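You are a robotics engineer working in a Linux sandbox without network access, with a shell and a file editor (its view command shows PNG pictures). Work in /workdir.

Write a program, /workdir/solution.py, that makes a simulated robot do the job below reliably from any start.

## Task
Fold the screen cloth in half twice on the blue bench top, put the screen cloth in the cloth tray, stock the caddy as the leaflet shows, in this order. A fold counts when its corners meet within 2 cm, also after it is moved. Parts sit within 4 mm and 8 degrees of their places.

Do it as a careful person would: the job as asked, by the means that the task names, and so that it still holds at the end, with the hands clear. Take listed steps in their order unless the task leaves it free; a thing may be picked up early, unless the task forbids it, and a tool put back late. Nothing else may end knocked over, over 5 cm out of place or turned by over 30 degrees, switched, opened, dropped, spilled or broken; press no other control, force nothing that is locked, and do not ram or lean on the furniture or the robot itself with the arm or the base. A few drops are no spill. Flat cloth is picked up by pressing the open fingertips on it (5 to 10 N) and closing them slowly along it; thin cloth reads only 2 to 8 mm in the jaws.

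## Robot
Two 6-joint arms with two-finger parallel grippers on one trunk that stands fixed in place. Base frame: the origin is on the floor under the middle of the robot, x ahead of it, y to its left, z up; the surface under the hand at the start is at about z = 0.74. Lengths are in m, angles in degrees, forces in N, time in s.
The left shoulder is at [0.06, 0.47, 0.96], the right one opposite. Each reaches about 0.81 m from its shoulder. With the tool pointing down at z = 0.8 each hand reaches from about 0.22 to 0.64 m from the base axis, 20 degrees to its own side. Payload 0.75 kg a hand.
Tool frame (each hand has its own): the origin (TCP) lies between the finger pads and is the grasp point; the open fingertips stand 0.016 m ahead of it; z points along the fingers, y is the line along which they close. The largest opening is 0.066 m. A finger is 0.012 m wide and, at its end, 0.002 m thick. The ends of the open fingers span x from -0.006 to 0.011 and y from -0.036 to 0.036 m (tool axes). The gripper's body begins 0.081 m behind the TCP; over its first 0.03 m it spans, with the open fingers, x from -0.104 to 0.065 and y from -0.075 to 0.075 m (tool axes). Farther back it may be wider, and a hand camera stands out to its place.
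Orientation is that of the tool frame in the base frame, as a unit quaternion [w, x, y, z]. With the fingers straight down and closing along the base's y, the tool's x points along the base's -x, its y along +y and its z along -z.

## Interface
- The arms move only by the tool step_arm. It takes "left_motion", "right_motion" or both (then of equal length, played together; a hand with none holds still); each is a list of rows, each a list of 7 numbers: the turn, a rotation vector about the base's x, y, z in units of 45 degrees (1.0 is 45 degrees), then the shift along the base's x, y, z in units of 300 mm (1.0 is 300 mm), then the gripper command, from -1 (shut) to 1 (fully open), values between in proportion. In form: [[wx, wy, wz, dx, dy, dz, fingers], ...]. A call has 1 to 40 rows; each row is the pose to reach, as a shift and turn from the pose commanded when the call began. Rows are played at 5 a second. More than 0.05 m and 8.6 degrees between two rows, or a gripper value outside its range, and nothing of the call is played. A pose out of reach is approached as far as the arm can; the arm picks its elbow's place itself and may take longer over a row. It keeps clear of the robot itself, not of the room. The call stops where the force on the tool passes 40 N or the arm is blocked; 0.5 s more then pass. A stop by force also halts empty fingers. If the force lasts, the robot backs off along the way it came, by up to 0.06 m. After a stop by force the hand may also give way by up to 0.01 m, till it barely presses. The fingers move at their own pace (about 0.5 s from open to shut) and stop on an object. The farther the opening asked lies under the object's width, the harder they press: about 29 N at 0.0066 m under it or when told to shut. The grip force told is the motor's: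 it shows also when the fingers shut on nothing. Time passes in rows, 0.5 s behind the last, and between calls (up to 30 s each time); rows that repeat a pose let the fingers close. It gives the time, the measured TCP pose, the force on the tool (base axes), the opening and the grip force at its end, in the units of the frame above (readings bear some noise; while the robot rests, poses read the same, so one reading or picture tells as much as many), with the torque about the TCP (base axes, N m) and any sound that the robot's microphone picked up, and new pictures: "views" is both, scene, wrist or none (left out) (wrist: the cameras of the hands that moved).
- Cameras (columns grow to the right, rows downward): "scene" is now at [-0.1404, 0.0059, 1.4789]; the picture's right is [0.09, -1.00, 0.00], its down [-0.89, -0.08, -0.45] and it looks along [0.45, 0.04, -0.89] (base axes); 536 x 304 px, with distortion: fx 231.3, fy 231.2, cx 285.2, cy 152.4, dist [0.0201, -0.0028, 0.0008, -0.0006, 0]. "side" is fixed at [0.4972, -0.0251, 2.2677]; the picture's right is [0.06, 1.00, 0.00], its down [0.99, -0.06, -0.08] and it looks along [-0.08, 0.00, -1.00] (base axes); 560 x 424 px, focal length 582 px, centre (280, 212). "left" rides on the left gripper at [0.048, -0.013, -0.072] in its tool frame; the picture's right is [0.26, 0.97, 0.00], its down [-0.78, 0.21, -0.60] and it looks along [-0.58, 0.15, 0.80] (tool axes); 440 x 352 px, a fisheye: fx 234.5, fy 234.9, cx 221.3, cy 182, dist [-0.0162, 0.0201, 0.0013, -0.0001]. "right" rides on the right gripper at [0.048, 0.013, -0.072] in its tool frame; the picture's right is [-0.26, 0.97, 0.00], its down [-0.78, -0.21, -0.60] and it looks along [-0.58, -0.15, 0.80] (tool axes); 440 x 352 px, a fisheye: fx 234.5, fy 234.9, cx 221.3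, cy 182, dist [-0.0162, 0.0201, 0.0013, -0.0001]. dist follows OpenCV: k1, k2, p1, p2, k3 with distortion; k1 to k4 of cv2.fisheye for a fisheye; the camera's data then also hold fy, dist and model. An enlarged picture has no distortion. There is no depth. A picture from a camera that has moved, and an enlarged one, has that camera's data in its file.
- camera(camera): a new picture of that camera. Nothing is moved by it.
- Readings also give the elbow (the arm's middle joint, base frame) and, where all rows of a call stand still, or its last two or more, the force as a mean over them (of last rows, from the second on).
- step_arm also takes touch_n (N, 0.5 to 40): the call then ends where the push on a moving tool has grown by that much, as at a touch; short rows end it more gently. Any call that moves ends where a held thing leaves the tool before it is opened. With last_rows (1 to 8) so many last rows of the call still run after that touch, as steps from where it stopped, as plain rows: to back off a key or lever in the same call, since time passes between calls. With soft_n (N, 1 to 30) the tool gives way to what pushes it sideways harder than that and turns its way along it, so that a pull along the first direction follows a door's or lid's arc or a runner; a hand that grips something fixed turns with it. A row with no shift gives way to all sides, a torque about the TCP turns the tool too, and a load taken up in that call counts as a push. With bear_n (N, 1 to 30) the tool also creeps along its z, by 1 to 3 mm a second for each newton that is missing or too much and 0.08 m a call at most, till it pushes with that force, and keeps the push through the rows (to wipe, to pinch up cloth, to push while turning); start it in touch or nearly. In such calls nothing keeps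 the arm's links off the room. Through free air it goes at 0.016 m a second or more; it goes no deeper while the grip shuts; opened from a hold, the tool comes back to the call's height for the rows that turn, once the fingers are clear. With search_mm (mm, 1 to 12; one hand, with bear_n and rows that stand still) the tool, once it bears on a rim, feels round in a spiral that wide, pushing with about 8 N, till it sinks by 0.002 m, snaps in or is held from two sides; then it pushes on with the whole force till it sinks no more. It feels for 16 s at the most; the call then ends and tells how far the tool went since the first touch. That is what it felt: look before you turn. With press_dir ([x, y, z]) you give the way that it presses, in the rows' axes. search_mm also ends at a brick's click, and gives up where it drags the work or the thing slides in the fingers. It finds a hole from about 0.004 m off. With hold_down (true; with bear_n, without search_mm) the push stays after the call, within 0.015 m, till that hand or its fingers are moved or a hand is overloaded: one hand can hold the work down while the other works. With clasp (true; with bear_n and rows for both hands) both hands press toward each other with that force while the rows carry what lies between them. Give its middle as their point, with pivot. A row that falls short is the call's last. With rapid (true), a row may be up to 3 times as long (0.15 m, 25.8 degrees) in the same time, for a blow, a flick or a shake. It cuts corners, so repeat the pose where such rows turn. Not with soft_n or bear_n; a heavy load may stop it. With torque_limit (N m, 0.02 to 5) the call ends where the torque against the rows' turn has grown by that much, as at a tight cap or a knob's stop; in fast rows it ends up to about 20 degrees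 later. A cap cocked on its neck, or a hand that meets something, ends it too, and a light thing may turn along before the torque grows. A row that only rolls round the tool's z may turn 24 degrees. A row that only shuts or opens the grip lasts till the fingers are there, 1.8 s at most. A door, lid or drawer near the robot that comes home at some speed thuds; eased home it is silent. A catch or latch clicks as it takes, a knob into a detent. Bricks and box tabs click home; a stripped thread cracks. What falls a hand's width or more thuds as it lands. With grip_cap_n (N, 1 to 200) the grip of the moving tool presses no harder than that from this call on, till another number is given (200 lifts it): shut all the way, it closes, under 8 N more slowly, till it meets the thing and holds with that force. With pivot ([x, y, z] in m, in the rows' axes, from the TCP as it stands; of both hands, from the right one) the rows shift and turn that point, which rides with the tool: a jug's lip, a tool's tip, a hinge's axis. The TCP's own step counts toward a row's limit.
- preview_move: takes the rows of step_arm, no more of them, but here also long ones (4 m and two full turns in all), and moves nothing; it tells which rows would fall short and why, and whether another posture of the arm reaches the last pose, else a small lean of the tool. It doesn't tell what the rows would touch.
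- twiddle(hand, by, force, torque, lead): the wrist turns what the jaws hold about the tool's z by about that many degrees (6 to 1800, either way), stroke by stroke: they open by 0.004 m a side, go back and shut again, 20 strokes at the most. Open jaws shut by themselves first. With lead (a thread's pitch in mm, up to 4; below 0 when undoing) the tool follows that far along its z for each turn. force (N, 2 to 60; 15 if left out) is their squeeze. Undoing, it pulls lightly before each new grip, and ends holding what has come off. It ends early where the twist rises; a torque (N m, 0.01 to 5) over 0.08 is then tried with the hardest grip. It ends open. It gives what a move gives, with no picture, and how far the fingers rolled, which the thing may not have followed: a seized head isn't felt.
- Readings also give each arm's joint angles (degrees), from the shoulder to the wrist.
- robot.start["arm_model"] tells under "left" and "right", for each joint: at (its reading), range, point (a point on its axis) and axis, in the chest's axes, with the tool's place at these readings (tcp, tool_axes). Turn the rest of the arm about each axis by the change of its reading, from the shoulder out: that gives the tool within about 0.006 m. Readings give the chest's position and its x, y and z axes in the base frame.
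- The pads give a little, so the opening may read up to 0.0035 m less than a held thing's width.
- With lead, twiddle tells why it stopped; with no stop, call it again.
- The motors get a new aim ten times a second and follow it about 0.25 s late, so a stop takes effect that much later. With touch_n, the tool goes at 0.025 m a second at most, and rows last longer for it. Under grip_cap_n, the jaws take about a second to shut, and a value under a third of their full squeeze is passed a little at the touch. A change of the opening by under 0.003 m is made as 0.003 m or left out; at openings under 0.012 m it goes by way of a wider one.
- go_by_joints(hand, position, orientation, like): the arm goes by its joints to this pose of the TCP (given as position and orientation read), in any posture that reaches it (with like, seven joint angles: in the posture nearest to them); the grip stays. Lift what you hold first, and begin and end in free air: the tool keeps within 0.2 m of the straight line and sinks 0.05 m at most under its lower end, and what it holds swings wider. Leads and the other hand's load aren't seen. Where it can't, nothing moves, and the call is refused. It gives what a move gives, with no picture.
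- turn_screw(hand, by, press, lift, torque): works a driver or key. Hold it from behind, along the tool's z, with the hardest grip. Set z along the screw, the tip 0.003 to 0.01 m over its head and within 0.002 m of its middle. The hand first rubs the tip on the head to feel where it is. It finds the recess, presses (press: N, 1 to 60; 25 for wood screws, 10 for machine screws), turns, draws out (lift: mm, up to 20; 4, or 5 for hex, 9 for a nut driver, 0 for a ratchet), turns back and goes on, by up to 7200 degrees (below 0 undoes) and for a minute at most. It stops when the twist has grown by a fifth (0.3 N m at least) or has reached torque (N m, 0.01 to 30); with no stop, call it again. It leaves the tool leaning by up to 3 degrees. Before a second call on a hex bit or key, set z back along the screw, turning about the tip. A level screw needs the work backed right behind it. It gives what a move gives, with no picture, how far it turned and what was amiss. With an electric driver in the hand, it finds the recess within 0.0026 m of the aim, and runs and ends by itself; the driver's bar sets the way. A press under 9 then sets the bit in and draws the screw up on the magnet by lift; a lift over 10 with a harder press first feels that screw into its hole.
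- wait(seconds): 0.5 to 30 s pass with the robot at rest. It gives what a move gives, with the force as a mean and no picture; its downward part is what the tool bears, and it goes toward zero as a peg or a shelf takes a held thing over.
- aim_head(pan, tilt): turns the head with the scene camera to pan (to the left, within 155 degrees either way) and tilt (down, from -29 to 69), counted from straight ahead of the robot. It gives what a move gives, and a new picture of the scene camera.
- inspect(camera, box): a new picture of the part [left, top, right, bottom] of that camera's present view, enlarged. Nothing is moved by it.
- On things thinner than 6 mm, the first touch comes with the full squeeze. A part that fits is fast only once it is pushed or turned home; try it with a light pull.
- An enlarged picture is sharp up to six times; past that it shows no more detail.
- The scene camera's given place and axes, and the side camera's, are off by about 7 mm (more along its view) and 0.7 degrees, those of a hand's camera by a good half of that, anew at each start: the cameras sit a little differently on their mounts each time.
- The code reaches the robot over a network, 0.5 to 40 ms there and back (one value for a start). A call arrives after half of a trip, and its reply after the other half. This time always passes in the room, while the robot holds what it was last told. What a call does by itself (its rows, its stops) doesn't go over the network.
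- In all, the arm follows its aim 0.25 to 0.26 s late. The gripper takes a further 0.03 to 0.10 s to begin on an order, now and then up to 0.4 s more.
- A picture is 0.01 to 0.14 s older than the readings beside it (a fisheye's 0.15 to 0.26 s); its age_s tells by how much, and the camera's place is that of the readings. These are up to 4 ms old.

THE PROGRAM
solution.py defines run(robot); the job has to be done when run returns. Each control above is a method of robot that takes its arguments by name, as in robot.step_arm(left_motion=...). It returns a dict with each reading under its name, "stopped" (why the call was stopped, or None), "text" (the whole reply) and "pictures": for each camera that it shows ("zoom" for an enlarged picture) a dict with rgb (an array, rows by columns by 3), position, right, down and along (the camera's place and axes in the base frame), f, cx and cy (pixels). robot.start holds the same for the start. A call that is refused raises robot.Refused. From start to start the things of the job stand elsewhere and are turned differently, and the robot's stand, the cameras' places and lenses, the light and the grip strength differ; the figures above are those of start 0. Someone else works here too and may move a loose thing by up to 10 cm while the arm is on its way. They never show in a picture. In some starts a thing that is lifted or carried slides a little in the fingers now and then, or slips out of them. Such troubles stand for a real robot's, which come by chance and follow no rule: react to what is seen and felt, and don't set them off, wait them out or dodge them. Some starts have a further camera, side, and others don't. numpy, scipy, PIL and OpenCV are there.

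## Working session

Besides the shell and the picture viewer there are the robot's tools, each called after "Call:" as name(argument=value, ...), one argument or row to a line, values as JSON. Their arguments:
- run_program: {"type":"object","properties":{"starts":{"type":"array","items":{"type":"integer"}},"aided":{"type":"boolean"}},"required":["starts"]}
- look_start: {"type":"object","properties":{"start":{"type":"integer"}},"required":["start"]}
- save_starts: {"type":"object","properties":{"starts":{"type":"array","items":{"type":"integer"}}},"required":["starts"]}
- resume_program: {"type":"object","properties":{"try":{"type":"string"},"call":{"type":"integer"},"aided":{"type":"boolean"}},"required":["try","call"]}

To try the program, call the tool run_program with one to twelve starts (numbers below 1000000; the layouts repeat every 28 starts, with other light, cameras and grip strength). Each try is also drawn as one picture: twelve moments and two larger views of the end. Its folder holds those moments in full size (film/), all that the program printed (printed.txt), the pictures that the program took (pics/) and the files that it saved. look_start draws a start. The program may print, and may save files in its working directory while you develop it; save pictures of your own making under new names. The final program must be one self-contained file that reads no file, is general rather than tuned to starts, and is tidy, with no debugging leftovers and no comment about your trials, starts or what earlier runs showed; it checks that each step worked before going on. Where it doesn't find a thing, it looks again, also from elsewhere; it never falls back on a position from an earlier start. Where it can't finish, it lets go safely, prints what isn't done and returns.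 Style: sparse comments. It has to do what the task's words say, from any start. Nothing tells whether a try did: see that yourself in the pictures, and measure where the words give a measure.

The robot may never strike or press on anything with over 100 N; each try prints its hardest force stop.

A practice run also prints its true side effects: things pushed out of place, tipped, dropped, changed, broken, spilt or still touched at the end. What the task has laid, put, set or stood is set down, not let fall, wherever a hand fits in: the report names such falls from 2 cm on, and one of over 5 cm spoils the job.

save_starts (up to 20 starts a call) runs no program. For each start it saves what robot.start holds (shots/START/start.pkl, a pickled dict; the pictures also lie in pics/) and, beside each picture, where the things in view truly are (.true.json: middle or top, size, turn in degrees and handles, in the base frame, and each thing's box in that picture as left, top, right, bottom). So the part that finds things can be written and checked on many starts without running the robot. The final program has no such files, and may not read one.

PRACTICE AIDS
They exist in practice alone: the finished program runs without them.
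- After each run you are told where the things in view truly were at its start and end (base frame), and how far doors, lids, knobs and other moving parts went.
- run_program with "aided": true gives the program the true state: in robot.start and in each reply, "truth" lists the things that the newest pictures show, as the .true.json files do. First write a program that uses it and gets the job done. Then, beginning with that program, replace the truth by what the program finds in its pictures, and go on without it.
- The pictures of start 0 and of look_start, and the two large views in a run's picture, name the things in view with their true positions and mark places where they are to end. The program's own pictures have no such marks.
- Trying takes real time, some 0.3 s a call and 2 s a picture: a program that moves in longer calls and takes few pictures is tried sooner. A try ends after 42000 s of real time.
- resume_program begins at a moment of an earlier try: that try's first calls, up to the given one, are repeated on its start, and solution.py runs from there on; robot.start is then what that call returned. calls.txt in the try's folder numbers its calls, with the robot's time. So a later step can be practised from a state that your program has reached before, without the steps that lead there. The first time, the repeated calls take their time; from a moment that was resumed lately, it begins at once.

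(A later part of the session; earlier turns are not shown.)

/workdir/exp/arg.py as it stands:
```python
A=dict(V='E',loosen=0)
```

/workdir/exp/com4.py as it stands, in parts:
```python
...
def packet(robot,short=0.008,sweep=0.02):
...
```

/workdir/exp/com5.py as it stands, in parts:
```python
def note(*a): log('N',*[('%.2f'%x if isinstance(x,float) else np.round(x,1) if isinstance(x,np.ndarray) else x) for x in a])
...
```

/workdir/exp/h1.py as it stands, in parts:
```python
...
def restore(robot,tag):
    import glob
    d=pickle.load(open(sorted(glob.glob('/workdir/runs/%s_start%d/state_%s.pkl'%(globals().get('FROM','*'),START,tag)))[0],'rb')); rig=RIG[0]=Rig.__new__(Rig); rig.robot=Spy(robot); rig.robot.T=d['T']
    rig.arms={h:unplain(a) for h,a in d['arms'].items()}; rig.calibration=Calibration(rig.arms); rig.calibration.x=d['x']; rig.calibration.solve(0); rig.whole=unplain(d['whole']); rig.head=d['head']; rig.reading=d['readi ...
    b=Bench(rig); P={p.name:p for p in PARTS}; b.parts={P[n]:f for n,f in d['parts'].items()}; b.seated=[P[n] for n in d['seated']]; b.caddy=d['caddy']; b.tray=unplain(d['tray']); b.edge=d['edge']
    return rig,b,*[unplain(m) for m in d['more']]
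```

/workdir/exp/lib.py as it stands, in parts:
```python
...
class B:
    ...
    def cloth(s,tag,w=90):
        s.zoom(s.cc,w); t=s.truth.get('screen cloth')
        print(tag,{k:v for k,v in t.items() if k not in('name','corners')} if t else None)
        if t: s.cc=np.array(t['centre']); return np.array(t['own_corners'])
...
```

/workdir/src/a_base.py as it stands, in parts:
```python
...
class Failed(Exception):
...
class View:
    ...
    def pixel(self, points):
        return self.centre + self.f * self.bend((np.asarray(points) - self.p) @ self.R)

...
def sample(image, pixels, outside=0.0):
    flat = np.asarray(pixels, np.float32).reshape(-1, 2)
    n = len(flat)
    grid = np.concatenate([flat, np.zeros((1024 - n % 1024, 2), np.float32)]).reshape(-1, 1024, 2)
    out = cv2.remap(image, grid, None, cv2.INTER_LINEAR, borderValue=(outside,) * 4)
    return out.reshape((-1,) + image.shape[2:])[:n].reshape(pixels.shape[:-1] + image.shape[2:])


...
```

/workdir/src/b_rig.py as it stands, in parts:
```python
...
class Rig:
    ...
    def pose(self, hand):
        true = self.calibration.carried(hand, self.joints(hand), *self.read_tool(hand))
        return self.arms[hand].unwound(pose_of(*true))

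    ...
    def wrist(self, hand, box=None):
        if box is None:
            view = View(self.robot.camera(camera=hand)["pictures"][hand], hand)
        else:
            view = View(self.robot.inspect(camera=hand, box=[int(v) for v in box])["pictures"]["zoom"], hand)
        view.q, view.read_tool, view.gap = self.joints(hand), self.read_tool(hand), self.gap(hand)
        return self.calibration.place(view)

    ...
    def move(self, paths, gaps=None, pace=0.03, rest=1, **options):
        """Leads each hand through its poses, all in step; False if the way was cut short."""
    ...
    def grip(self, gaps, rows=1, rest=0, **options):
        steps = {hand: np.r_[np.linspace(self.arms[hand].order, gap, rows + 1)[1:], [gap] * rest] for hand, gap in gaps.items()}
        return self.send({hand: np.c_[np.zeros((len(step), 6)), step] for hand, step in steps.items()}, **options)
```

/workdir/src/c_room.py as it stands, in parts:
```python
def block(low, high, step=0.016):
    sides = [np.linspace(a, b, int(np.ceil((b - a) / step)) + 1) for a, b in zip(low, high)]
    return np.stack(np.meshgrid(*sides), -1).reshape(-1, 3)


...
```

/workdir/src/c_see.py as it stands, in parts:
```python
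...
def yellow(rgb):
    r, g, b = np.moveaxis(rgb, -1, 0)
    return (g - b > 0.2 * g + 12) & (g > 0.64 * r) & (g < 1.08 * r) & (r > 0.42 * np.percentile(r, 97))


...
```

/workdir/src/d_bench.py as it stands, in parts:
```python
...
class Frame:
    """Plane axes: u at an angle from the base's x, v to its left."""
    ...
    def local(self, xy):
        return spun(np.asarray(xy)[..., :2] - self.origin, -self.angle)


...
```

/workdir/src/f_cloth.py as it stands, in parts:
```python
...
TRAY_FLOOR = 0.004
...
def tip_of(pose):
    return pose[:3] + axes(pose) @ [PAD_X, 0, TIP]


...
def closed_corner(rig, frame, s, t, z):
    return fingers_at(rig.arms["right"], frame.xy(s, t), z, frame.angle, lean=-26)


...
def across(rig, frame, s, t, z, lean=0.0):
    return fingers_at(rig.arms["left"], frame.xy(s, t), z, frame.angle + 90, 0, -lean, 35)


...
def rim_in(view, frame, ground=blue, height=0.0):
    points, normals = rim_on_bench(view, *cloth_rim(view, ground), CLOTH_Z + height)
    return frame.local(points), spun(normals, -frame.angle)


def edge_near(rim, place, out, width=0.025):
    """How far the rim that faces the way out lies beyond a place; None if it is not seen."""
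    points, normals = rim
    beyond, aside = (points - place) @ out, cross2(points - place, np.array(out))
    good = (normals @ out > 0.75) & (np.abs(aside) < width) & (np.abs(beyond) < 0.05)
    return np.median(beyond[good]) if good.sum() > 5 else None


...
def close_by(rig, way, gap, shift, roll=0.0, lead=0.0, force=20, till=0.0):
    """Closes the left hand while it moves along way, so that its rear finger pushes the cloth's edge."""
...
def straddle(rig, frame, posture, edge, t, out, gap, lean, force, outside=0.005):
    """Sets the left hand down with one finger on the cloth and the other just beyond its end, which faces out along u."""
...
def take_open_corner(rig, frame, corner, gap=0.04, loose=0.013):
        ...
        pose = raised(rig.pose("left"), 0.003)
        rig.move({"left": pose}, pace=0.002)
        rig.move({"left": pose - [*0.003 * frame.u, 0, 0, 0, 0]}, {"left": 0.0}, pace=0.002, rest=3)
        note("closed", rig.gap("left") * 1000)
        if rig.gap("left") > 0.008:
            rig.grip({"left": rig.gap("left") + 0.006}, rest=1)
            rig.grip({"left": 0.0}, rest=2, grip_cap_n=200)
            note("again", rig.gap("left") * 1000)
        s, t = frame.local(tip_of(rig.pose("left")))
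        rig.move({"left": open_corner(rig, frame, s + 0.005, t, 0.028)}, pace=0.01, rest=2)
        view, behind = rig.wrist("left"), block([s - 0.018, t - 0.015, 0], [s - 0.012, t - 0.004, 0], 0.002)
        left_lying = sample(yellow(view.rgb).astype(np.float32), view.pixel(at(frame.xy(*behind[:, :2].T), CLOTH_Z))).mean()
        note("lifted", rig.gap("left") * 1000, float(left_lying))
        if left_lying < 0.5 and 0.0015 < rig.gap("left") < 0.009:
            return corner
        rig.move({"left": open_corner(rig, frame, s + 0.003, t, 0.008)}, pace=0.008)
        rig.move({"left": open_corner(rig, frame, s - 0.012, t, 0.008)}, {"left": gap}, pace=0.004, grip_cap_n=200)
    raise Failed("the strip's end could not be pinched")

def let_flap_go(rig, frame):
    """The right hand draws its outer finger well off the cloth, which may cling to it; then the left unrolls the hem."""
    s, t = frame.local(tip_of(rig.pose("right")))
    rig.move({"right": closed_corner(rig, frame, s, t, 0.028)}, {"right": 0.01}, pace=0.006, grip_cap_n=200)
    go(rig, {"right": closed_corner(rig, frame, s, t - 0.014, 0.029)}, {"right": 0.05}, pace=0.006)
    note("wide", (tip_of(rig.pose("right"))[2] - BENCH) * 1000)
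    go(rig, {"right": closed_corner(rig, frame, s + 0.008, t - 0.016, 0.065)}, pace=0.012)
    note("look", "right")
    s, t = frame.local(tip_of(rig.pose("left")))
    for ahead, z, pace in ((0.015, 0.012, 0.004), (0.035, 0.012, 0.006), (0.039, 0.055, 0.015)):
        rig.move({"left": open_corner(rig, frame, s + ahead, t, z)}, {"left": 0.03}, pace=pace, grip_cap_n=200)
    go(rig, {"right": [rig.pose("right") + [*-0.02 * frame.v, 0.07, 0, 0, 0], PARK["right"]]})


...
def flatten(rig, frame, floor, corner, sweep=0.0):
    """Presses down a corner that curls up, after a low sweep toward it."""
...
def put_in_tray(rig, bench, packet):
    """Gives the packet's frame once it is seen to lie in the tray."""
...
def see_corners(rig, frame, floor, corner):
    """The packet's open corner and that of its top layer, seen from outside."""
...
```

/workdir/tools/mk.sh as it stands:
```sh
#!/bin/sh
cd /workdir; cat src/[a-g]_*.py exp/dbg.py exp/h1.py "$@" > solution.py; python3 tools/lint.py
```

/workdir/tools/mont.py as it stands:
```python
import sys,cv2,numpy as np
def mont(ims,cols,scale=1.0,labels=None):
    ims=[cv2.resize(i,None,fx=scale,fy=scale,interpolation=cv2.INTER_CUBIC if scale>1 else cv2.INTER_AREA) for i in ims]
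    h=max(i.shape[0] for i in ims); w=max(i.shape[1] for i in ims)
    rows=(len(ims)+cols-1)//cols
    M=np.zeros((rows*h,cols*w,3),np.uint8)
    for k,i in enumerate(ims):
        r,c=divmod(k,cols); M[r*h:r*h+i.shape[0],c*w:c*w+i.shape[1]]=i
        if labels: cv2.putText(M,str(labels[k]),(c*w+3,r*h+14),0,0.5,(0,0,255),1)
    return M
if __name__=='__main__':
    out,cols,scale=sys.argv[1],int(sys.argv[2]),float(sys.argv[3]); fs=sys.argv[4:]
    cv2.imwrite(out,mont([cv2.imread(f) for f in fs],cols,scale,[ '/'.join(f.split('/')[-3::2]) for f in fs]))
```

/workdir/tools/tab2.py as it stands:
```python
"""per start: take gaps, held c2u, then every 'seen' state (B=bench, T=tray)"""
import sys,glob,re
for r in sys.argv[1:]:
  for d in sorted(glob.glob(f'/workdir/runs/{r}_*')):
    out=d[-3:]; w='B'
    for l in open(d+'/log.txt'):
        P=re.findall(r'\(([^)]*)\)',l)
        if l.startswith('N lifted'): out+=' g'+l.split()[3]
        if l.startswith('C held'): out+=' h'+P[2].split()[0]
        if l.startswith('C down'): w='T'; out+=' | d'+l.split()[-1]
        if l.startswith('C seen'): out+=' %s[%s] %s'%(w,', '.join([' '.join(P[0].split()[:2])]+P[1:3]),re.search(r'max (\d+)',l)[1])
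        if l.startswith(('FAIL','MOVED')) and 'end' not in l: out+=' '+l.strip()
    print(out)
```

```bash
cd /workdir && python3 tools/tab2.py 207 | cut -c1-200; grep -h "C seen" runs/208_start*/log.txt runs/207_start*/log.txt | cut -c1-170
```

```text
426 g6.8 h-31 B[3 5, 9 -2 9, 1 -5 14] 16 | d10.3 T[4 3, 8 -3 9, -8 -1 15] 18 T[3 3, 9 -0 5, 3 -1 8] 10
427 g3.0 h-28 B[1 4, 15 6 1, 10 -1 6] 16 | d4.6 T[1 3, 3 10 3, 2 7 6] 11
428 g4.3 h-30 B[-1 10, 9 9 12, 4 1 15] 18 | d9.9 T[2 6, 7 5 12, -8 4 15] 17
429 g4.8 h-34 B[-2 6, 8 4 10, -1 1 16] 16 | d10.2 T[1 4, 6 1 11, -9 4 16] 19
430 g7.2 h-30 B[2 8, 4 5 10, -0 -1 14] 16 | d3.9 T[4 4, 5 1 10, 0 -1 15] 15
431 g4.6 h-31 B[-2 12, 5 12 12, -6 9 15] 18 | d9.7 T[0 10, 3 10 12, -13 10 15] 22 T[-1 9, 2 11 9, -14 12 4] 19
432 g4.8 h-32 B[1 9, 7 -0 11, 2 -4 14] 17 | d3.6 T[3 6, 6 -3 11, 1 -1 14] 14
433 g7.5 h-31 B[5 2, 4 19 7, -2 16 15] 22 | d10.4 T[3 3, -2 19 7, -16 20 13] 29 T[3 3, -4 19 7, -16 19 9] 26 T[3 2, -6 19 2, -6 14 5] 20
434 g2.2 h-27 B[6 1, 12 8 2, 5 4 4] 14 | d4.0 T[3 2, 2 10 1, -3 10 3] 11
435 g2.9 h-31 B[2 9, 9 3 3, 2 -5 15] 20 | d3.8 T[3 5, 7 -0 3, -1 -2 15] 16
436 g4.3 h-29 B[2 7, 9 2 11, 5 -0 13] 15 | d9.9 T[3 5, 6 1 12, -6 5 12] 14
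437 g4.1 h-32 B[-0 8, 7 6 11, 2 4 14] 15 | d10.1 T[2 6, 5 5 11, -10 8 14] 19 T[1 5, 5 8 6, 0 7 7] 11
C seen #131 (2 7 1) (6 4 11) (1 3 15) max 15 top 19 c3 (123 68 0) [128.6  75.3] [-5.5 -4.5] 1.0 5.0
C seen #171 (3 5 1) (3 4 11) (-9 8 15) max 19 top 22 c3 (78 63 4) [82.  71.3] [-12.5  -1. ] 0.6 12.2
C seen #110 (1 7 2) (6 7 11) (1 -0 15) max 15 top 18 c3 (113 73 0) [119.2  81.2] [-6.  -7.8] 0.8 7.2
C seen #149 (3 5 2) (3 6 11) (-8 3 15) max 17 top 21 c3 (77 64 4) [78.8 71.5] [-11.3  -4.3] 0.5 11.0
C seen #110 (2 4 2) (6 2 10) (-0 1 16) max 16 top 19 c3 (128 68 0) [134.8  74.1] [-5.5 -4.8] 0.8 5.3
C seen #151 (3 3 2) (9 2 9) (5 -0 15) max 16 top 21 c3 (71 67 4) [78. 73.] [-3.5 -5.8] 0.5 4.2
C seen #131 (-2 11 1) (3 7 14) (-3 4 16) max 17 top 19 c3 (96 76 0) [98.6 88.2] [-5. -8.] 0.0 7.1
C seen #171 (3 6 2) (3 2 14) (-6 5 15) max 17 top 22 c3 (76 62 4) [80.5 71.3] [-9.8 -4.3] 0.0 9.8
C seen #141 (-2 11 1) (9 8 0) (1 7 14) max 16 top 21 c3 (128 73 0) [136.6  84.3] [-7.7 -4.5] 8.0 2.6
C seen #182 (2 5 1) (8 4 2) (-12 8 12) max 23 top 25 c3 (74 63 4) [82.8 71.3] [-20.3   0.8] 4.8 17.3
C seen #216 (2 5 1) (7 6 3) (1 7 6) max 10 top 27 c3 (55 67 4) [64. 76.] [-4.5 -0.8] 4.8 2.5
C seen #123 (0 8 1) (6 7 12) (-1 2 15) max 15 top 18 c3 (108 77 0) [114.1  86.2] [-8.3 -7.3] 1.3 8.5
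C seen #163 (3 6 2) (4 5 12) (-9 4 15) max 18 top 22 c3 (75 65 4) [79.8 72.8] [-14.3  -3.5] 0.8 13.7
C seen #108 (-1 6 1) (6 -1 11) (-2 -0 15) max 15 top 22 c3 (120 76 0) [126.4  83.5] [-8.7 -7.8] 4.5 7.3
C seen #148 (1 4 2) (4 -1 11) (-8 1 16) max 18 top 26 c3 (73 65 4) [76.8 72. ] [-12.8  -4.5] 2.7 11.0
C seen #113 (1 6 2) (4 3 9) (-1 0 15) max 15 top 16 c3 (75 78 0) [78.6 84. ] [-5.8 -7. ] 0.0 7.0
C seen #153 (3 4 2) (4 1 9) (-7 2 15) max 17 top 20 c3 (73 67 4) [76.8 73. ] [-10.8  -4.5] 0.0 10.9
C seen #128 (3 5 2) (9 -2 9) (1 -5 14) max 16 top 20 c3 (61 78 0) [70.4 83. ] [ -6.8 -10.8] 2.0 9.4
C seen #160 (4 3 2) (8 -3 9) (-8 -1 15) max 18 top 25 c3 (68 76 4) [75.3 81.3] [-15.  -7.] 1.2 14.7
C seen #193 (3 3 2) (9 -0 5) (3 -1 8) max 10 top 27 c3 (47 82 4) [58.3 87.5] [-6.  -6.3] 1.2 6.1
C seen #111 (1 4 1) (15 6 1) (10 -1 6) max 16 top 19 c3 (131 67 0) [143.5  75.4] [-5.5 -5.8] 9.8 3.1
C seen #144 (1 3 1) (3 10 3) (2 7 6) max 11 top 28 c3 (62 64 4) [67.3 76.8] [ 0.  -2.3] 5.9 4.2
C seen #122 (-1 10 0) (9 9 12) (4 1 15) max 18 top 22 c3 (127 67 0) [135.5  79.5] [ -6.2 -11.3] 5.5 8.6
C seen #156 (2 6 1) (7 5 12) (-8 4 15) max 17 top 25 c3 (68 65 4) [75.5 72.3] [-15.5  -3.3] 3.3 13.2
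C seen #117 (-2 6 1) (8 4 10) (-1 1 16) max 16 top 23 c3 (130 68 0) [137.3  76.7] [-9.3 -6.5] 6.5 5.9
C seen #151 (1 4 1) (6 1 11) (-9 4 16) max 19 top 26 c3 (75 68 4) [80.8 73.3] [-15.5  -2.5] 3.9 12.8
C seen #110 (2 8 1) (4 5 10) (-0 -1 14) max 16 top 18 c3 (72 77 0) [76.3 85.1] [-4.5 -9. ] 0.0 7.5
C seen #143 (4 4 2) (5 1 10) (0 -1 15) max 15 top 25 c3 (60 62 4) [65.5 68.8] [-4.5 -8.3] 0.0 6.9
C seen #113 (-2 12 0) (5 12 12) (-6 9 15) max 18 top 20 c3 (87 83 0) [92.8 96.5] [-12.3  -4.3] 3.0 10.2
C seen #146 (0 10 1) (3 10 12) (-13 10 15) max 22 top 26 c3 (71 64 4) [76.5 76.5] [-18.5  -3. ] 1.8 17.2
C seen #180 (-1 9 1) (2 11 9) (-14 12 4) max 19 top 27 c3 (54 65 4) [60.  78.3] [-12.3  -2.5] 1.8 11.0
C seen #130 (1 9 2) (7 -0 11) (2 -4 14) max 17 top 19 c3 (90 78 0) [98.2 85.7] [ -4.5 -11.8] 2.8 9.1
C seen #163 (3 6 2) (6 -3 11) (1 -1 14) max 14 top 26 c3 (56 64 4) [61.8 74.3] [-3.8 -9.8] 1.7 7.2
C seen #112 (5 2 2) (4 19 7) (-2 16 15) max 22 top 17 c3 (129 53 0) [132.7  73.5] [-6.3 -4.3] 2.0 5.0
C seen #145 (3 3 2) (-2 19 7) (-16 20 13) max 29 top 20 c3 (76 62 4) [80.3 81.3] [-18.8  -1.3] 1.2 18.0
C seen #178 (3 3 2) (-4 19 7) (-16 19 9) max 26 top 22 c3 (53 64 4) [58.  83.5] [-18.  -2.] 1.2 17.2
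C seen #211 (3 2 2) (-6 19 2) (-6 14 5) max 20 top 33 c3 (39 70 4) [43.3 90.8] [-7.3 -5.8] 1.2 7.0
C seen #135 (6 1 1) (12 8 2) (5 4 4) max 14 top 17 c3 (101 66 0) [112.4  75.8] [-3.3 -1.3] 3.8 1.9
C seen #169 (3 2 2) (2 10 1) (-3 10 3) max 11 top 23 c3 (61 62 4) [64.3 75.3] [-3.5 -0.5] 2.3 3.2
C seen #111 (2 9 1) (9 3 3) (2 -5 15) max 20 top 22 c3 (118 70 0) [126.6  80.7] [ -5.8 -16.5] 3.0 14.0
C seen #143 (3 5 1) (7 -0 3) (-1 -2 15) max 16 top 26 c3 (57 63 4) [64.3 68.8] [-8.3 -9. ] 1.8 9.2
C seen #109 (2 7 2) (9 2 11) (5 -0 13) max 15 top 21 c3 (102 73 0) [111.8  81.1] [-4.  -6.8] 3.8 4.0
C seen #141 (3 5 2) (6 1 12) (-6 5 12) max 14 top 26 c3 (74 68 4) [80.  75.3] [-11.8  -1.3] 2.3 10.3
C seen #109 (-0 8 2) (7 6 11) (2 4 14) max 15 top 22 c3 (123 77 0) [131.6  86.1] [-7.7 -6.5] 6.3 4.9
C seen #143 (2 6 2) (5 5 11) (-10 8 14) max 19 top 26 c3 (70 66 4) [77.8 74. ] [-17.  -1.] 3.8 14.5
C seen #176 (1 5 1) (5 8 6) (0 7 7) max 11 top 28 c3 (50 71 4) [58.8 80. ] [-6.  -1.3] 3.8 3.8
```

```bash
cd /workdir; for s in 438 439 440 441 442 443; do grep -h "SAVE packet\|C land\|C hold\|C down" runs/208_start$s/log.txt | cut -c1-120;  grep -h "N land" runs/208_start$s/log.txt | tail -1; done; for s in 430 432 435; do grep -h "C land\|C hold\|C down" runs/207_start$s/log.txt | cut -c1-120;  grep -h "N land" runs/207_start$s/log.txt | tail -1; done
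```

```text
SAVE packet 133
C land #145 (2 7 1) (6 4 11) (1 3 15) max 15 top 18 c3 (69 67 0) 
C hold #147 (2 7 1) (6 5 11) (-2 6 15) max 16 top 24 c3 (70 67 0) [-43.1   5.4] 12.2
C down #150 (3 5 1) (3 4 11) (-10 7 16) max 20 top 37 c3 (78 64 4) 10.0
N land #145 [-9.3 -5.5] -9.3 2.0 -5.1
SAVE packet 112
C land #124 (1 7 2) (6 7 11) (1 -0 15) max 15 top 17 c3 (68 66 0) 
C hold #126 (2 7 2) (7 7 11) (0 1 15) max 15 top 20 c3 (69 65 0) [-42.9   5.4] 15.1
C down #129 (3 6 2) (3 6 11) (-7 3 15) max 17 top 35 c3 (78 64 4) 10.0
N land #124 [-8.1 -5.1] -10.3 3.3 -5.1
SAVE packet 112
C land #124 (2 4 2) (6 2 10) (-0 1 16) max 16 top 17 c3 (67 68 0) 
C hold #126 (3 4 2) (6 2 10) (-0 1 16) max 16 top 19 c3 (69 68 0) [-44.6   5.5] 15.1
C down #129 (4 3 2) (10 2 9) (5 -1 18) max 19 top 39 c3 (70 67 4) 4.6
N land #124 [-10.   -5.2] -12.8 2.0 -5.0
SAVE packet 133
C land #145 (-2 11 1) (3 7 14) (-3 4 16) max 17 top 18 c3 (71 62 0) 
C hold #147 (2 9 2) (6 4 13) (1 3 16) max 16 top 21 c3 (71 62 0) [-40.5   6.9] 12.7
C down #150 (3 7 2) (3 2 15) (-7 5 17) max 19 top 35 c3 (78 62 4) 10.0
N land #145 [-11.3  -3.3] -10.8 1.0 -4.8
SAVE packet 143
C land #155 (-2 11 1) (9 8 0) (1 7 14) max 16 top 19 c3 (66 63 0) 
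C hold #157 (4 7 1) (14 4 0) (2 7 13) max 18 top 21 c3 (68 60 0) [-42.8   3. ] 12.2
C down #160 (2 5 1) (9 4 2) (-11 8 13) max 23 top 37 c3 (74 63 4) 10.8
N land #155 [-8.8 -5.1] -11.6 2.8 -5.2
SAVE packet 125
C land #137 (0 8 1) (6 7 12) (-1 2 15) max 15 top 17 c3 (68 65 0) 
C hold #139 (2 6 2) (6 5 12) (-4 1 16) max 17 top 22 c3 (71 65 0) [-41.1   5.2] 12.9
C down #142 (3 5 1) (3 4 12) (-10 4 16) max 20 top 37 c3 (75 66 4) 10.6
N land #137 [-10.4  -4.9] -11.0 2.5 -5.0
C land #120 (2 8 1) (4 5 10) (-0 -1 14) max 16 top 17 c3 (72 77 0) 
C hold #122 (4 7 2) (6 3 10) (1 -1 15) max 15 top 27 c3 (73 77 0) [-41.2   6. ] 8.4
C down #126 (4 4 2) (5 1 10) (-1 -1 17) max 17 top 48 c3 (64 61 4) 3.9
N land #120 [-11.5  -4.1] -11.8 1.0 -4.9
C land #139 (1 9 2) (7 -0 11) (2 -4 14) max 17 top 21 c3 (90 78 0) 
C hold #141 (4 7 2) (8 -2 11) (3 -3 14) max 16 top 28 c3 (91 77 0) [-44.   8.] 12.4
C down #145 (3 7 2) (6 -2 11) (2 -1 14) max 14 top 38 c3 (56 65 4) 3.6
N land #139 [-10.   -5.1] -10.4 1.1 -5.0
C land #120 (2 9 1) (9 3 3) (2 -5 15) max 20 top 22 c3 (118 70 0) 
C hold #122 (2 8 1) (9 1 3) (2 -4 14) max 18 top 30 c3 (119 71 0) [-46.    4.5] 11.9
C down #126 (2 6 1) (7 -0 3) (-1 -2 14) max 16 top 45 c3 (59 62 4) 3.8
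N land #120 [-9.3 -5.3] -9.9 1.8 -5.1
```

```bash
cd /workdir && python3 - <<'E'
p='src/f_cloth.py'; s=open(p).read()
old=s[s.index('def let_flap_go'):s.index('    s, t = frame.local(tip_of(rig.pose("left")))\n    for ahead, z, pace in')]
new='''def clings(view):
    """Whether a hand camera shows cloth right beside one of the open pads."""
    (p, R), cloth = view.tool, yellow(view.rgb).astype(np.float32)
    beside = block([PAD_X, view.gap / 2 - 0.005, 0.002], [PAD_X, view.gap / 2 - 0.002, 0.01], 0.001)
    note("cling", *[float(sample(cloth, view.pixel(p + beside * [1, side, 1] @ R.T)).mean()) for side in (-1, 1)])
    return any(sample(cloth, view.pixel(p + beside * [1, side, 1] @ R.T)).mean() > 0.5 for side in (-1, 1))


def free_right_hand(rig, frame):
    """Opens it and draws it off the cloth. Cloth that clings to a pad lets go after a light squeeze while it is slack."""
    s, t = frame.local(tip_of(rig.pose("right")))
    rig.move({"right": closed_corner(rig, frame, s, t, 0.028)}, {"right": 0.01}, pace=0.006, grip_cap_n=200)
    for force in (3, 3, 10, 3, 200, 3):
        go(rig, {"right": closed_corner(rig, frame, s, t - 0.012, 0.031)}, {"right": 0.05}, pace=0.006)
        go(rig, {"right": closed_corner(rig, frame, s + 0.012, t - 0.012, 0.065)}, pace=0.012, rest=2)
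        if not clings(rig.wrist("right")):
            return
        go(rig, {"right": closed_corner(rig, frame, s + 0.008, t - 0.004, 0.048)}, {"right": 0.024}, pace=0.006)
        for squeeze in (200, force):
            rig.grip({"right": 0.004 * (squeeze != force)}, rest=2, grip_cap_n=squeeze)
            rig.grip({"right": 0.03}, rest=2, grip_cap_n=200)
            note("look", "right")
    raise Failed("the cloth clings to the right hand")


def let_flap_go(rig, frame):
    """The right hand lets go while the left still holds; then the left unrolls the hem."""
    free_right_hand(rig, frame)
'''
open(p,'w').write(s.replace(old,new))
E
cat tools/arg2.sh
cat > exp/e70.py <<'E'
FROM='208'
def take_packet(rig, packet, t=0.009):
    gap,lean,force,outside,shift,roll,lead,cap=A['P']
    go(rig, {"left": across(rig, packet, -0.064, t, 0.06)}, {"left": gap}, rest=2)
    rim = rim_in(rig.wrist("left"), packet)
    beyond = edge_near(rim, [-0.072, t], -U, 0.02)
    straddle(rig, packet, across, -0.072 - beyond, t, -1, gap, lean, force, outside)
    note("cloth", packet, "land")
    close_by(rig, packet.u, gap, shift, roll, lead, cap)
    cv2.imwrite('t_hold.png',rig.wrist('left').rgb[...,::-1].astype(np.uint8))
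    return rig.gap("left") > 0.002
def run(robot):
    rig,bench,frame,corner,overhang=restore(robot,'packet')
    frame = put_in_tray(rig, bench, Frame(frame.xy(*corner - 0.074), frame.angle))
    rim, top = see_corners(rig, frame, TRAY_FLOOR, np.array([0.074, 0.068])); flatten(rig, frame, TRAY_FLOOR, top)
E
tools/arg2.sh e70 "P=(0.03,5,5,0.009,0.015,1,0.004,10)"
```

```text
#!/bin/sh
cd /workdir; echo "A=dict($2)" > exp/arg.py; tools/mk.sh exp/arg.py exp/$1.py
```

Call:
resume_program(
  try="208_start438",
  call=133,
  aided=true,
)

```text
start 438: the program ran to its end; ended at 267 s after 35 calls; force stops 0; side effects: none; picture: runs/214_start438/film.png
truly, at the start (base frame, m): screen cloth middle [0.49, 0.107, 0.741], its own corners [[0.336, 0.251, 0.741], [0.345, -0.047, 0.741], [0.644, -0.032, 0.742], [0.632, 0.256, 0.741]], 100% lying open; blue bench top top [0.585, 0.075, 0.74], turned -90.0 degrees; cloth tray inside top [0.435, 0.41, 0.744], turned -90.0 degrees; cleaning caddy middle [0.569, -0.259, 0.754], turned -99.0 degrees; solvent bottle middle [0.334, -0.463, 0.793], turned -127.0 degrees; screen spray middle [0.4, -0.434, 0.794], turned -120.0 degrees; finger cot tube middle [0.354, -0.286, 0.775], turned -148.0 degrees; air blower middle [0.296, -0.357, 0.794], turned 49.0 degrees; swab tube middle [0.342, -0.114, 0.783], turned -29.0 degrees; lens brush middle [0.455, -0.205, 0.78], turned 36.0 degrees; inspection torch middle [0.454, -0.121, 0.782], turned -91.0 degrees; sticker tub middle [0.39, -0.174, 0.769], turned -39.0 degrees; leaflet middle [0.784, -0.171, 0.873], turned -87.0 degrees; cloth tray middle [0.435, 0.41, 0.752], turned -90.0 degrees
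truly, at the end (base frame, m): screen cloth middle [0.434, 0.435, 0.748], its own corners [[0.504, 0.366, 0.747], [0.504, 0.362, 0.756], [0.507, 0.372, 0.76], [0.5, 0.37, 0.745]], 27% lying open; blue bench top top [0.585, 0.075, 0.74], turned -90.0 degrees; cloth tray inside top [0.435, 0.41, 0.744], turned -90.0 degrees; cleaning caddy middle [0.569, -0.259, 0.754], turned -99.0 degrees; solvent bottle middle [0.334, -0.463, 0.793], turned -127.0 degrees; screen spray middle [0.4, -0.434, 0.794], turned -120.0 degrees; finger cot tube middle [0.354, -0.286, 0.775], turned -148.0 degrees; air blower middle [0.296, -0.357, 0.794], turned 49.0 degrees; swab tube middle [0.342, -0.114, 0.783], turned -29.0 degrees; lens brush middle [0.455, -0.205, 0.78], turned 36.0 degrees; inspection torch middle [0.303, -0.198, 0.782], turned -85.0 degrees; sticker tub middle [0.39, -0.174, 0.769], turned -39.0 degrees; cloth tray middle [0.435, 0.41, 0.752], turned -90.0 degrees; pack of surface wipes middle [0.855, 0.275, 0.766], turned -93.0 degrees; box of nitrile gloves middle [0.845, 0.545, 0.773], turned -88.0 degrees; red lead middle [0.392, -0.865, 0.742]
```

Call:
resume_program(
  try="208_start443",
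  call=125,
  aided=true,
)

```text
start 443: the program ran to its end; ended at 249 s after 35 calls; force stops 0; side effects: none; picture: runs/215_start443/film.png
truly, at the start (base frame, m): screen cloth middle [0.463, 0.1, 0.741], its own corners [[0.305, 0.24, 0.741], [0.322, -0.057, 0.741], [0.62, -0.035, 0.742], [0.601, 0.253, 0.741]], 100% lying open; blue bench top top [0.585, 0.075, 0.74], turned -90.0 degrees; cloth tray inside top [0.435, 0.41, 0.744], turned -90.0 degrees; cleaning caddy middle [0.56, -0.219, 0.754], turned 105.0 degrees; solvent bottle middle [0.43, -0.216, 0.793], turned 84.0 degrees; screen spray middle [0.321, -0.357, 0.794], turned -140.0 degrees; finger cot tube middle [0.31, -0.087, 0.775], turned 83.0 degrees; air blower middle [0.494, -0.399, 0.794], turned 152.0 degrees; swab tube middle [0.383, -0.084, 0.783], turned 72.0 degrees; lens brush middle [0.408, -0.307, 0.78], turned 135.0 degrees; inspection torch middle [0.321, -0.161, 0.782], turned -132.0 degrees; sticker tub middle [0.354, -0.228, 0.769], turned 41.0 degrees
truly, at the end (base frame, m): screen cloth middle [0.427, 0.432, 0.748], its own corners [[0.502, 0.368, 0.747], [0.501, 0.363, 0.757], [0.497, 0.365, 0.759], [0.497, 0.371, 0.745]], 26% lying open; blue bench top top [0.585, 0.075, 0.74], turned -90.0 degrees; cloth tray inside top [0.435, 0.41, 0.744], turned -90.0 degrees; cleaning caddy middle [0.56, -0.219, 0.754], turned 105.0 degrees; solvent bottle middle [0.43, -0.216, 0.793], turned 84.0 degrees; screen spray middle [0.321, -0.357, 0.794], turned -140.0 degrees; finger cot tube middle [0.31, -0.087, 0.775], turned 83.0 degrees; air blower middle [0.494, -0.399, 0.794], turned 152.0 degrees; swab tube middle [0.276, -0.275, 0.783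], turned 64.0 degrees; lens brush middle [0.408, -0.307, 0.78], turned 135.0 degrees; inspection torch middle [0.321, -0.161, 0.782], turned -132.0 degrees; sticker tub middle [0.354, -0.228, 0.769], turned 41.0 degrees; cloth tray middle [0.435, 0.41, 0.752], turned -90.0 degrees; pack of surface wipes middle [0.855, 0.275, 0.766], turned -93.0 degrees; box of nitrile gloves middle [0.845, 0.545, 0.773], turned -88.0 degrees; red lead middle [0.392, -0.865, 0.742]
```

```bash
cd /workdir && for d in runs/21[45]_*; do echo $d; grep -h "C land\|C hold\|C down\|C tap\|N land\|FAIL" $d/log.txt | cut -c1-120; done;  python3 tools/mont.py v/a.png 3 1.1 runs/21[45]_*/t_hold.png runs/208_start438/s_144l.png
```

```text
runs/214_start438
N land #12 [-9.8 -5.5] -9.2 2.2 -5.1
C land #12 (2 7 1) (6 4 11) (1 3 15) max 15 top 19 c3 (69 67 0) 
C hold #15 (2 7 1) (5 5 11) (-22 15 16) max 32 top 32 c3 (69 67 0) [-55.7   6.9] 4.8
C down #18 (3 4 2) (8 3 11) (-10 10 15) max 21 top 40 c3 (60 66 4) 4.4
C tap #34 (4 4 2) (8 4 11) (-2 7 15) max 17 top 27 c3 (61 66 4) 
runs/215_start443
N land #12 [-10.5  -5.1] -10.6 2.5 -5.3
C land #12 (0 8 1) (5 7 12) (-1 2 15) max 15 top 16 c3 (68 65 0) 
C hold #15 (0 8 1) (5 7 12) (-1 2 16) max 16 top 20 c3 (68 65 0) [-51.9   6.9] 8.4
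C down #18 (3 5 2) (8 4 12) (5 -1 16) max 17 top 37 c3 (62 63 4) 4.6
C tap #34 (3 5 2) (8 4 12) (6 -0 14) max 15 top 21 c3 (62 62 4) [ WARN:0@0.011] global loadsave.cpp:275 findDecoder imread_('runs/208_start438/s_144l.png'): can't open/read file: check file path/integrity
Traceback (most recent call last):
  File "/workdir/tools/mont.py", line 13, in <module>
    cv2.imwrite(out,mont([cv2.imread(f) for f in fs],cols,scale,[ '/'.join(f.split('/')[-3::2]) for f in fs]))
                    ~~~~^^^^^^^^^^^^^^^^^^^^^^^^^^^^^^^^^^^^^^^^^^^^^^^^^^^^^^^^^^^^^^^^^^^^^^^^^^^^^^^^^^^^^
  File "/workdir/tools/mont.py", line 3, in mont
    ims=[cv2.resize(i,None,fx=scale,fy=scale,interpolation=cv2.INTER_CUBIC if scale>1 else cv2.INTER_AREA) for i in ims]
         ~~~~~~~~~~^^^^^^^^^^^^^^^^^^^^^^^^^^^^^^^^^^^^^^^^^^^^^^^^^^^^^^^^^^^^^^^^^^^^^^^^^^^^^^^^^^^^^^^
cv2.error: OpenCV(4.12.0) /io/opencv/modules/imgproc/src/resize.cpp:4208: error: (-215:Assertion failed) !ssize.empty() in function 'resize'
```

```bash
cd /workdir && tools/arg2.sh e70 "P=(0.034,5,5,0.009,0.017,1,0.006,10)"
```

```text
(no output)
```

Call:
resume_program(
  try="208_start438",
  call=133,
  aided=true,
)

```text
start 438: the program ran to its end; ended at 267 s after 46 calls; force stops 0; side effects: none; picture: runs/216_start438/film.png
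truly, at the start (base frame, m): screen cloth middle [0.49, 0.107, 0.741], its own corners [[0.336, 0.251, 0.741], [0.345, -0.047, 0.741], [0.644, -0.032, 0.742], [0.632, 0.256, 0.741]], 100% lying open; blue bench top top [0.585, 0.075, 0.74], turned -90.0 degrees; cloth tray inside top [0.435, 0.41, 0.744], turned -90.0 degrees; cleaning caddy middle [0.569, -0.259, 0.754], turned -99.0 degrees; solvent bottle middle [0.334, -0.463, 0.793], turned -127.0 degrees; screen spray middle [0.4, -0.434, 0.794], turned -120.0 degrees; finger cot tube middle [0.354, -0.286, 0.775], turned -148.0 degrees; air blower middle [0.296, -0.357, 0.794], turned 49.0 degrees; swab tube middle [0.342, -0.114, 0.783], turned -29.0 degrees; lens brush middle [0.455, -0.205, 0.78], turned 36.0 degrees; inspection torch middle [0.454, -0.121, 0.782], turned -91.0 degrees; sticker tub middle [0.39, -0.174, 0.769], turned -39.0 degrees; leaflet middle [0.784, -0.171, 0.873], turned -87.0 degrees; cloth tray middle [0.435, 0.41, 0.752], turned -90.0 degrees
truly, at the end (base frame, m): screen cloth middle [0.438, 0.432, 0.748], its own corners [[0.515, 0.369, 0.746], [0.514, 0.366, 0.756], [0.518, 0.376, 0.759], [0.509, 0.372, 0.745]], 27% lying open; blue bench top top [0.585, 0.075, 0.74], turned -90.0 degrees; cloth tray inside top [0.435, 0.41, 0.744], turned -90.0 degrees; cleaning caddy middle [0.569, -0.259, 0.754], turned -99.0 degrees; solvent bottle middle [0.334, -0.463, 0.793], turned -127.0 degrees; screen spray middle [0.4, -0.434, 0.794], turned -120.0 degrees; finger cot tube middle [0.354, -0.286, 0.775], turned -148.0 degrees; air blower middle [0.296, -0.357, 0.794], turned 49.0 degrees; swab tube middle [0.342, -0.114, 0.783], turned -29.0 degrees; lens brush middle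 [0.455, -0.205, 0.78], turned 36.0 degrees; inspection torch middle [0.303, -0.198, 0.782], turned -85.0 degrees; sticker tub middle [0.39, -0.174, 0.769], turned -39.0 degrees; cloth tray middle [0.435, 0.41, 0.752], turned -90.0 degrees; pack of surface wipes middle [0.855, 0.275, 0.766], turned -93.0 degrees; box of nitrile gloves middle [0.845, 0.545, 0.773], turned -88.0 degrees; red lead middle [0.392, -0.865, 0.742]
```

Call:
resume_program(
  try="208_start439",
  call=112,
  aided=true,
)

```text
start 439: the program ran to its end; ended at 292 s after 91 calls; force stops 0; side effects: none; picture: runs/217_start439/film.png
truly, at the start (base frame, m): screen cloth middle [0.407, 0.12, 0.741], its own corners [[0.243, 0.253, 0.741], [0.273, -0.043, 0.741], [0.57, -0.008, 0.742], [0.538, 0.279, 0.741]], 100% lying open; blue bench top top [0.585, 0.075, 0.74], turned -90.0 degrees; cloth tray inside top [0.435, 0.41, 0.744], turned -90.0 degrees; cleaning caddy middle [0.554, -0.308, 0.754], turned -65.0 degrees; solvent bottle middle [0.398, -0.307, 0.793], turned 50.0 degrees; screen spray middle [0.264, -0.337, 0.794], turned -171.0 degrees; finger cot tube middle [0.329, -0.387, 0.775], turned 166.0 degrees; air blower middle [0.294, -0.264, 0.794], turned 148.0 degrees; swab tube middle [0.291, -0.1, 0.783], turned -156.0 degrees; lens brush middle [0.447, -0.135, 0.78], turned -152.0 degrees; inspection torch middle [0.369, -0.442, 0.782], turned 43.0 degrees; sticker tub middle [0.385, -0.114, 0.769], turned -142.0 degrees; leaflet middle [0.774, -0.225, 0.873], turned -90.0 degrees; cloth tray middle [0.435, 0.41, 0.752], turned -90.0 degrees
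truly, at the end (base frame, m): screen cloth middle [0.431, 0.435, 0.748], its own corners [[0.506, 0.37, 0.747], [0.507, 0.365, 0.756], [0.508, 0.377, 0.759], [0.5, 0.373, 0.745]], 26% lying open; blue bench top top [0.585, 0.075, 0.74], turned -90.0 degrees; cloth tray inside top [0.435, 0.41, 0.744], turned -90.0 degrees; cleaning caddy middle [0.554, -0.308, 0.754], turned -65.0 degrees; solvent bottle middle [0.398, -0.307, 0.793], turned 50.0 degrees; screen spray middle [0.264, -0.337, 0.794], turned -171.0 degrees; finger cot tube middle [0.329, -0.387, 0.775], turned 166.0 degrees; air blower middle [0.294, -0.264, 0.794], turned 148.0 degrees; swab tube middle [0.291, -0.1, 0.783], turned -156.0 degrees; lens brush middle [0.447, -0.135, 0.78], turned -152.0 degrees; inspection torch middle [0.369, -0.442, 0.782], turned 43.0 degrees; sticker tub middle [0.385, -0.114, 0.769], turned -142.0 degrees; cloth tray middle [0.435, 0.41, 0.752], turned -90.0 degrees; pack of surface wipes middle [0.855, 0.275, 0.766], turned -93.0 degrees; box of nitrile gloves middle [0.845, 0.545, 0.773], turned -88.0 degrees; red lead middle [0.392, -0.865, 0.742]
```

Call:
resume_program(
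  try="208_start441",
  call=133,
  aided=true,
)

```text
start 441: the program ran to its end; ended at 257 s after 34 calls; force stops 0; side effects: none; picture: runs/218_start441/film.png
truly, at the start (base frame, m): screen cloth middle [0.412, 0.213, 0.741], its own corners [[0.248, 0.346, 0.741], [0.278, 0.05, 0.741], [0.575, 0.085, 0.742], [0.544, 0.372, 0.741]], 100% lying open; blue bench top top [0.535, 0.175, 0.74], turned -90.0 degrees; cloth tray inside top [0.385, 0.51, 0.744], turned -90.0 degrees; cleaning caddy middle [0.525, -0.125, 0.754], turned -81.0 degrees; solvent bottle middle [0.397, -0.008, 0.793], turned 28.0 degrees; screen spray middle [0.332, -0.146, 0.794], turned 57.0 degrees; finger cot tube middle [0.352, -0.213, 0.775], turned 65.0 degrees; air blower middle [0.218, -0.168, 0.794], turned -100.0 degrees; swab tube middle [0.283, -0.286, 0.783], turned 72.0 degrees; lens brush middle [0.307, -0.069, 0.78], turned -36.0 degrees; inspection torch middle [0.294, -0.206, 0.782], turned -155.0 degrees; sticker tub middle [0.247, -0.035, 0.769], turned 18.0 degrees; leaflet middle [0.728, -0.11, 0.873], turned -92.0 degrees
truly, at the end (base frame, m): screen cloth middle [0.381, 0.528, 0.748], its own corners [[0.459, 0.465, 0.747], [0.455, 0.46, 0.758], [0.459, 0.47, 0.76], [0.449, 0.465, 0.745]], 26% lying open; blue bench top top [0.535, 0.175, 0.74], turned -90.0 degrees; cloth tray inside top [0.385, 0.51, 0.744], turned -90.0 degrees; cleaning caddy middle [0.525, -0.125, 0.754], turned -81.0 degrees; solvent bottle middle [0.391, -0.295, 0.793], turned 2.0 degrees; screen spray middle [0.332, -0.146, 0.794], turned 57.0 degrees; finger cot tube middle [0.352, -0.213, 0.775], turned 65.0 degrees; air blower middle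 [0.218, -0.168, 0.794], turned -100.0 degrees; swab tube middle [0.283, -0.286, 0.783], turned 72.0 degrees; lens brush middle [0.307, -0.069, 0.78], turned -36.0 degrees; inspection torch middle [0.294, -0.206, 0.782], turned -155.0 degrees; sticker tub middle [0.247, -0.035, 0.769], turned 18.0 degrees; cloth tray middle [0.385, 0.51, 0.752], turned -90.0 degrees; red lead middle [0.342, -0.765, 0.742]; pack of surface wipes middle [0.805, 0.375, 0.766], turned -93.0 degrees; red power plug middle [0.49, -0.73, 0.745], turned -90.0 degrees
```

```bash
cd /workdir && for d in runs/21[678]_*; do echo $d; grep -h "C land\|C hold\|C down\|C tap\|N land\|FAIL" $d/log.txt | cut -c1-120; done;  python3 tools/mont.py v/a.png 3 1.1 runs/21[45678]_*/t_hold.png
```

```text
runs/216_start438
N land #12 [-9.  -6.2] -15.1 1.8 -5.5
N land #18 [-3.5 -3.4] -3.4 1.7 -5.1
N land #24 [-9.6 -5.2] -11.0 1.8 -5.1
C land #24 (2 7 1) (6 4 11) (1 4 15) max 16 top 20 c3 (69 67 0) 
C hold #27 (2 7 1) (5 5 11) (-0 4 15) max 16 top 24 c3 (69 67 0) [-49.8   5.9] 11.5
C down #30 (3 6 1) (5 5 11) (-4 9 14) max 17 top 36 c3 (59 75 4) 4.8
C tap #45 (3 6 1) (6 5 11) (-4 9 14) max 17 top 26 c3 (59 75 4) 
runs/217_start439
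N land #12 [-7.9 -5.2] -15.5 3.1 -5.3
N land #18 [-1.1 -3.4] -3.0 2.9 -5.1
N land #24 [-8.2 -6. ] -16.0 3.0 -5.2
C land #25 (1 7 2) (6 7 11) (1 -0 15) max 15 top 18 c3 (68 66 0) 
N land #41 [-8.6 -5.8] -16.7 3.1 -5.2
N land #47 [-0.4 -4.2] -1.8 3.0 -5.1
N land #53 [-8.2 -6.3] -15.4 3.0 -5.2
C land #54 (1 7 2) (6 7 11) (1 1 15) max 15 top 18 c3 (68 66 0) 
N land #70 [-8.1 -5.1] -12.4 3.1 -5.2
C land #70 (1 7 2) (6 8 11) (1 1 15) max 15 top 18 c3 (68 66 0) 
C hold #73 (1 7 2) (5 8 11) (-1 1 15) max 15 top 24 c3 (68 66 0) [-50.6   7. ] 11.0
C down #76 (2 6 2) (7 6 11) (-6 9 14) max 18 top 37 c3 (63 67 4) 4.2
C tap #90 (3 6 2) (8 7 11) (-4 8 14) max 17 top 27 c3 (60 66 4) 
runs/218_start441
N land #12 [-10.   -4.6] -14.0 0.7 -5.2
C land #12 (-2 11 1) (3 7 14) (-3 4 16) max 17 top 18 c3 (71 62 0) 
C hold #15 (-1 11 1) (3 7 14) (-2 4 16) max 17 top 25 c3 (71 62 0) [-45.1   7.6] 11.2
C down #18 (1 10 2) (5 6 14) (-5 11 16) max 20 top 36 c3 (68 64 4) 4.5
C tap #33 (-0 10 2) (5 6 13) (-5 10 15) max 19 top 27 c3 (65 64 4) 
```

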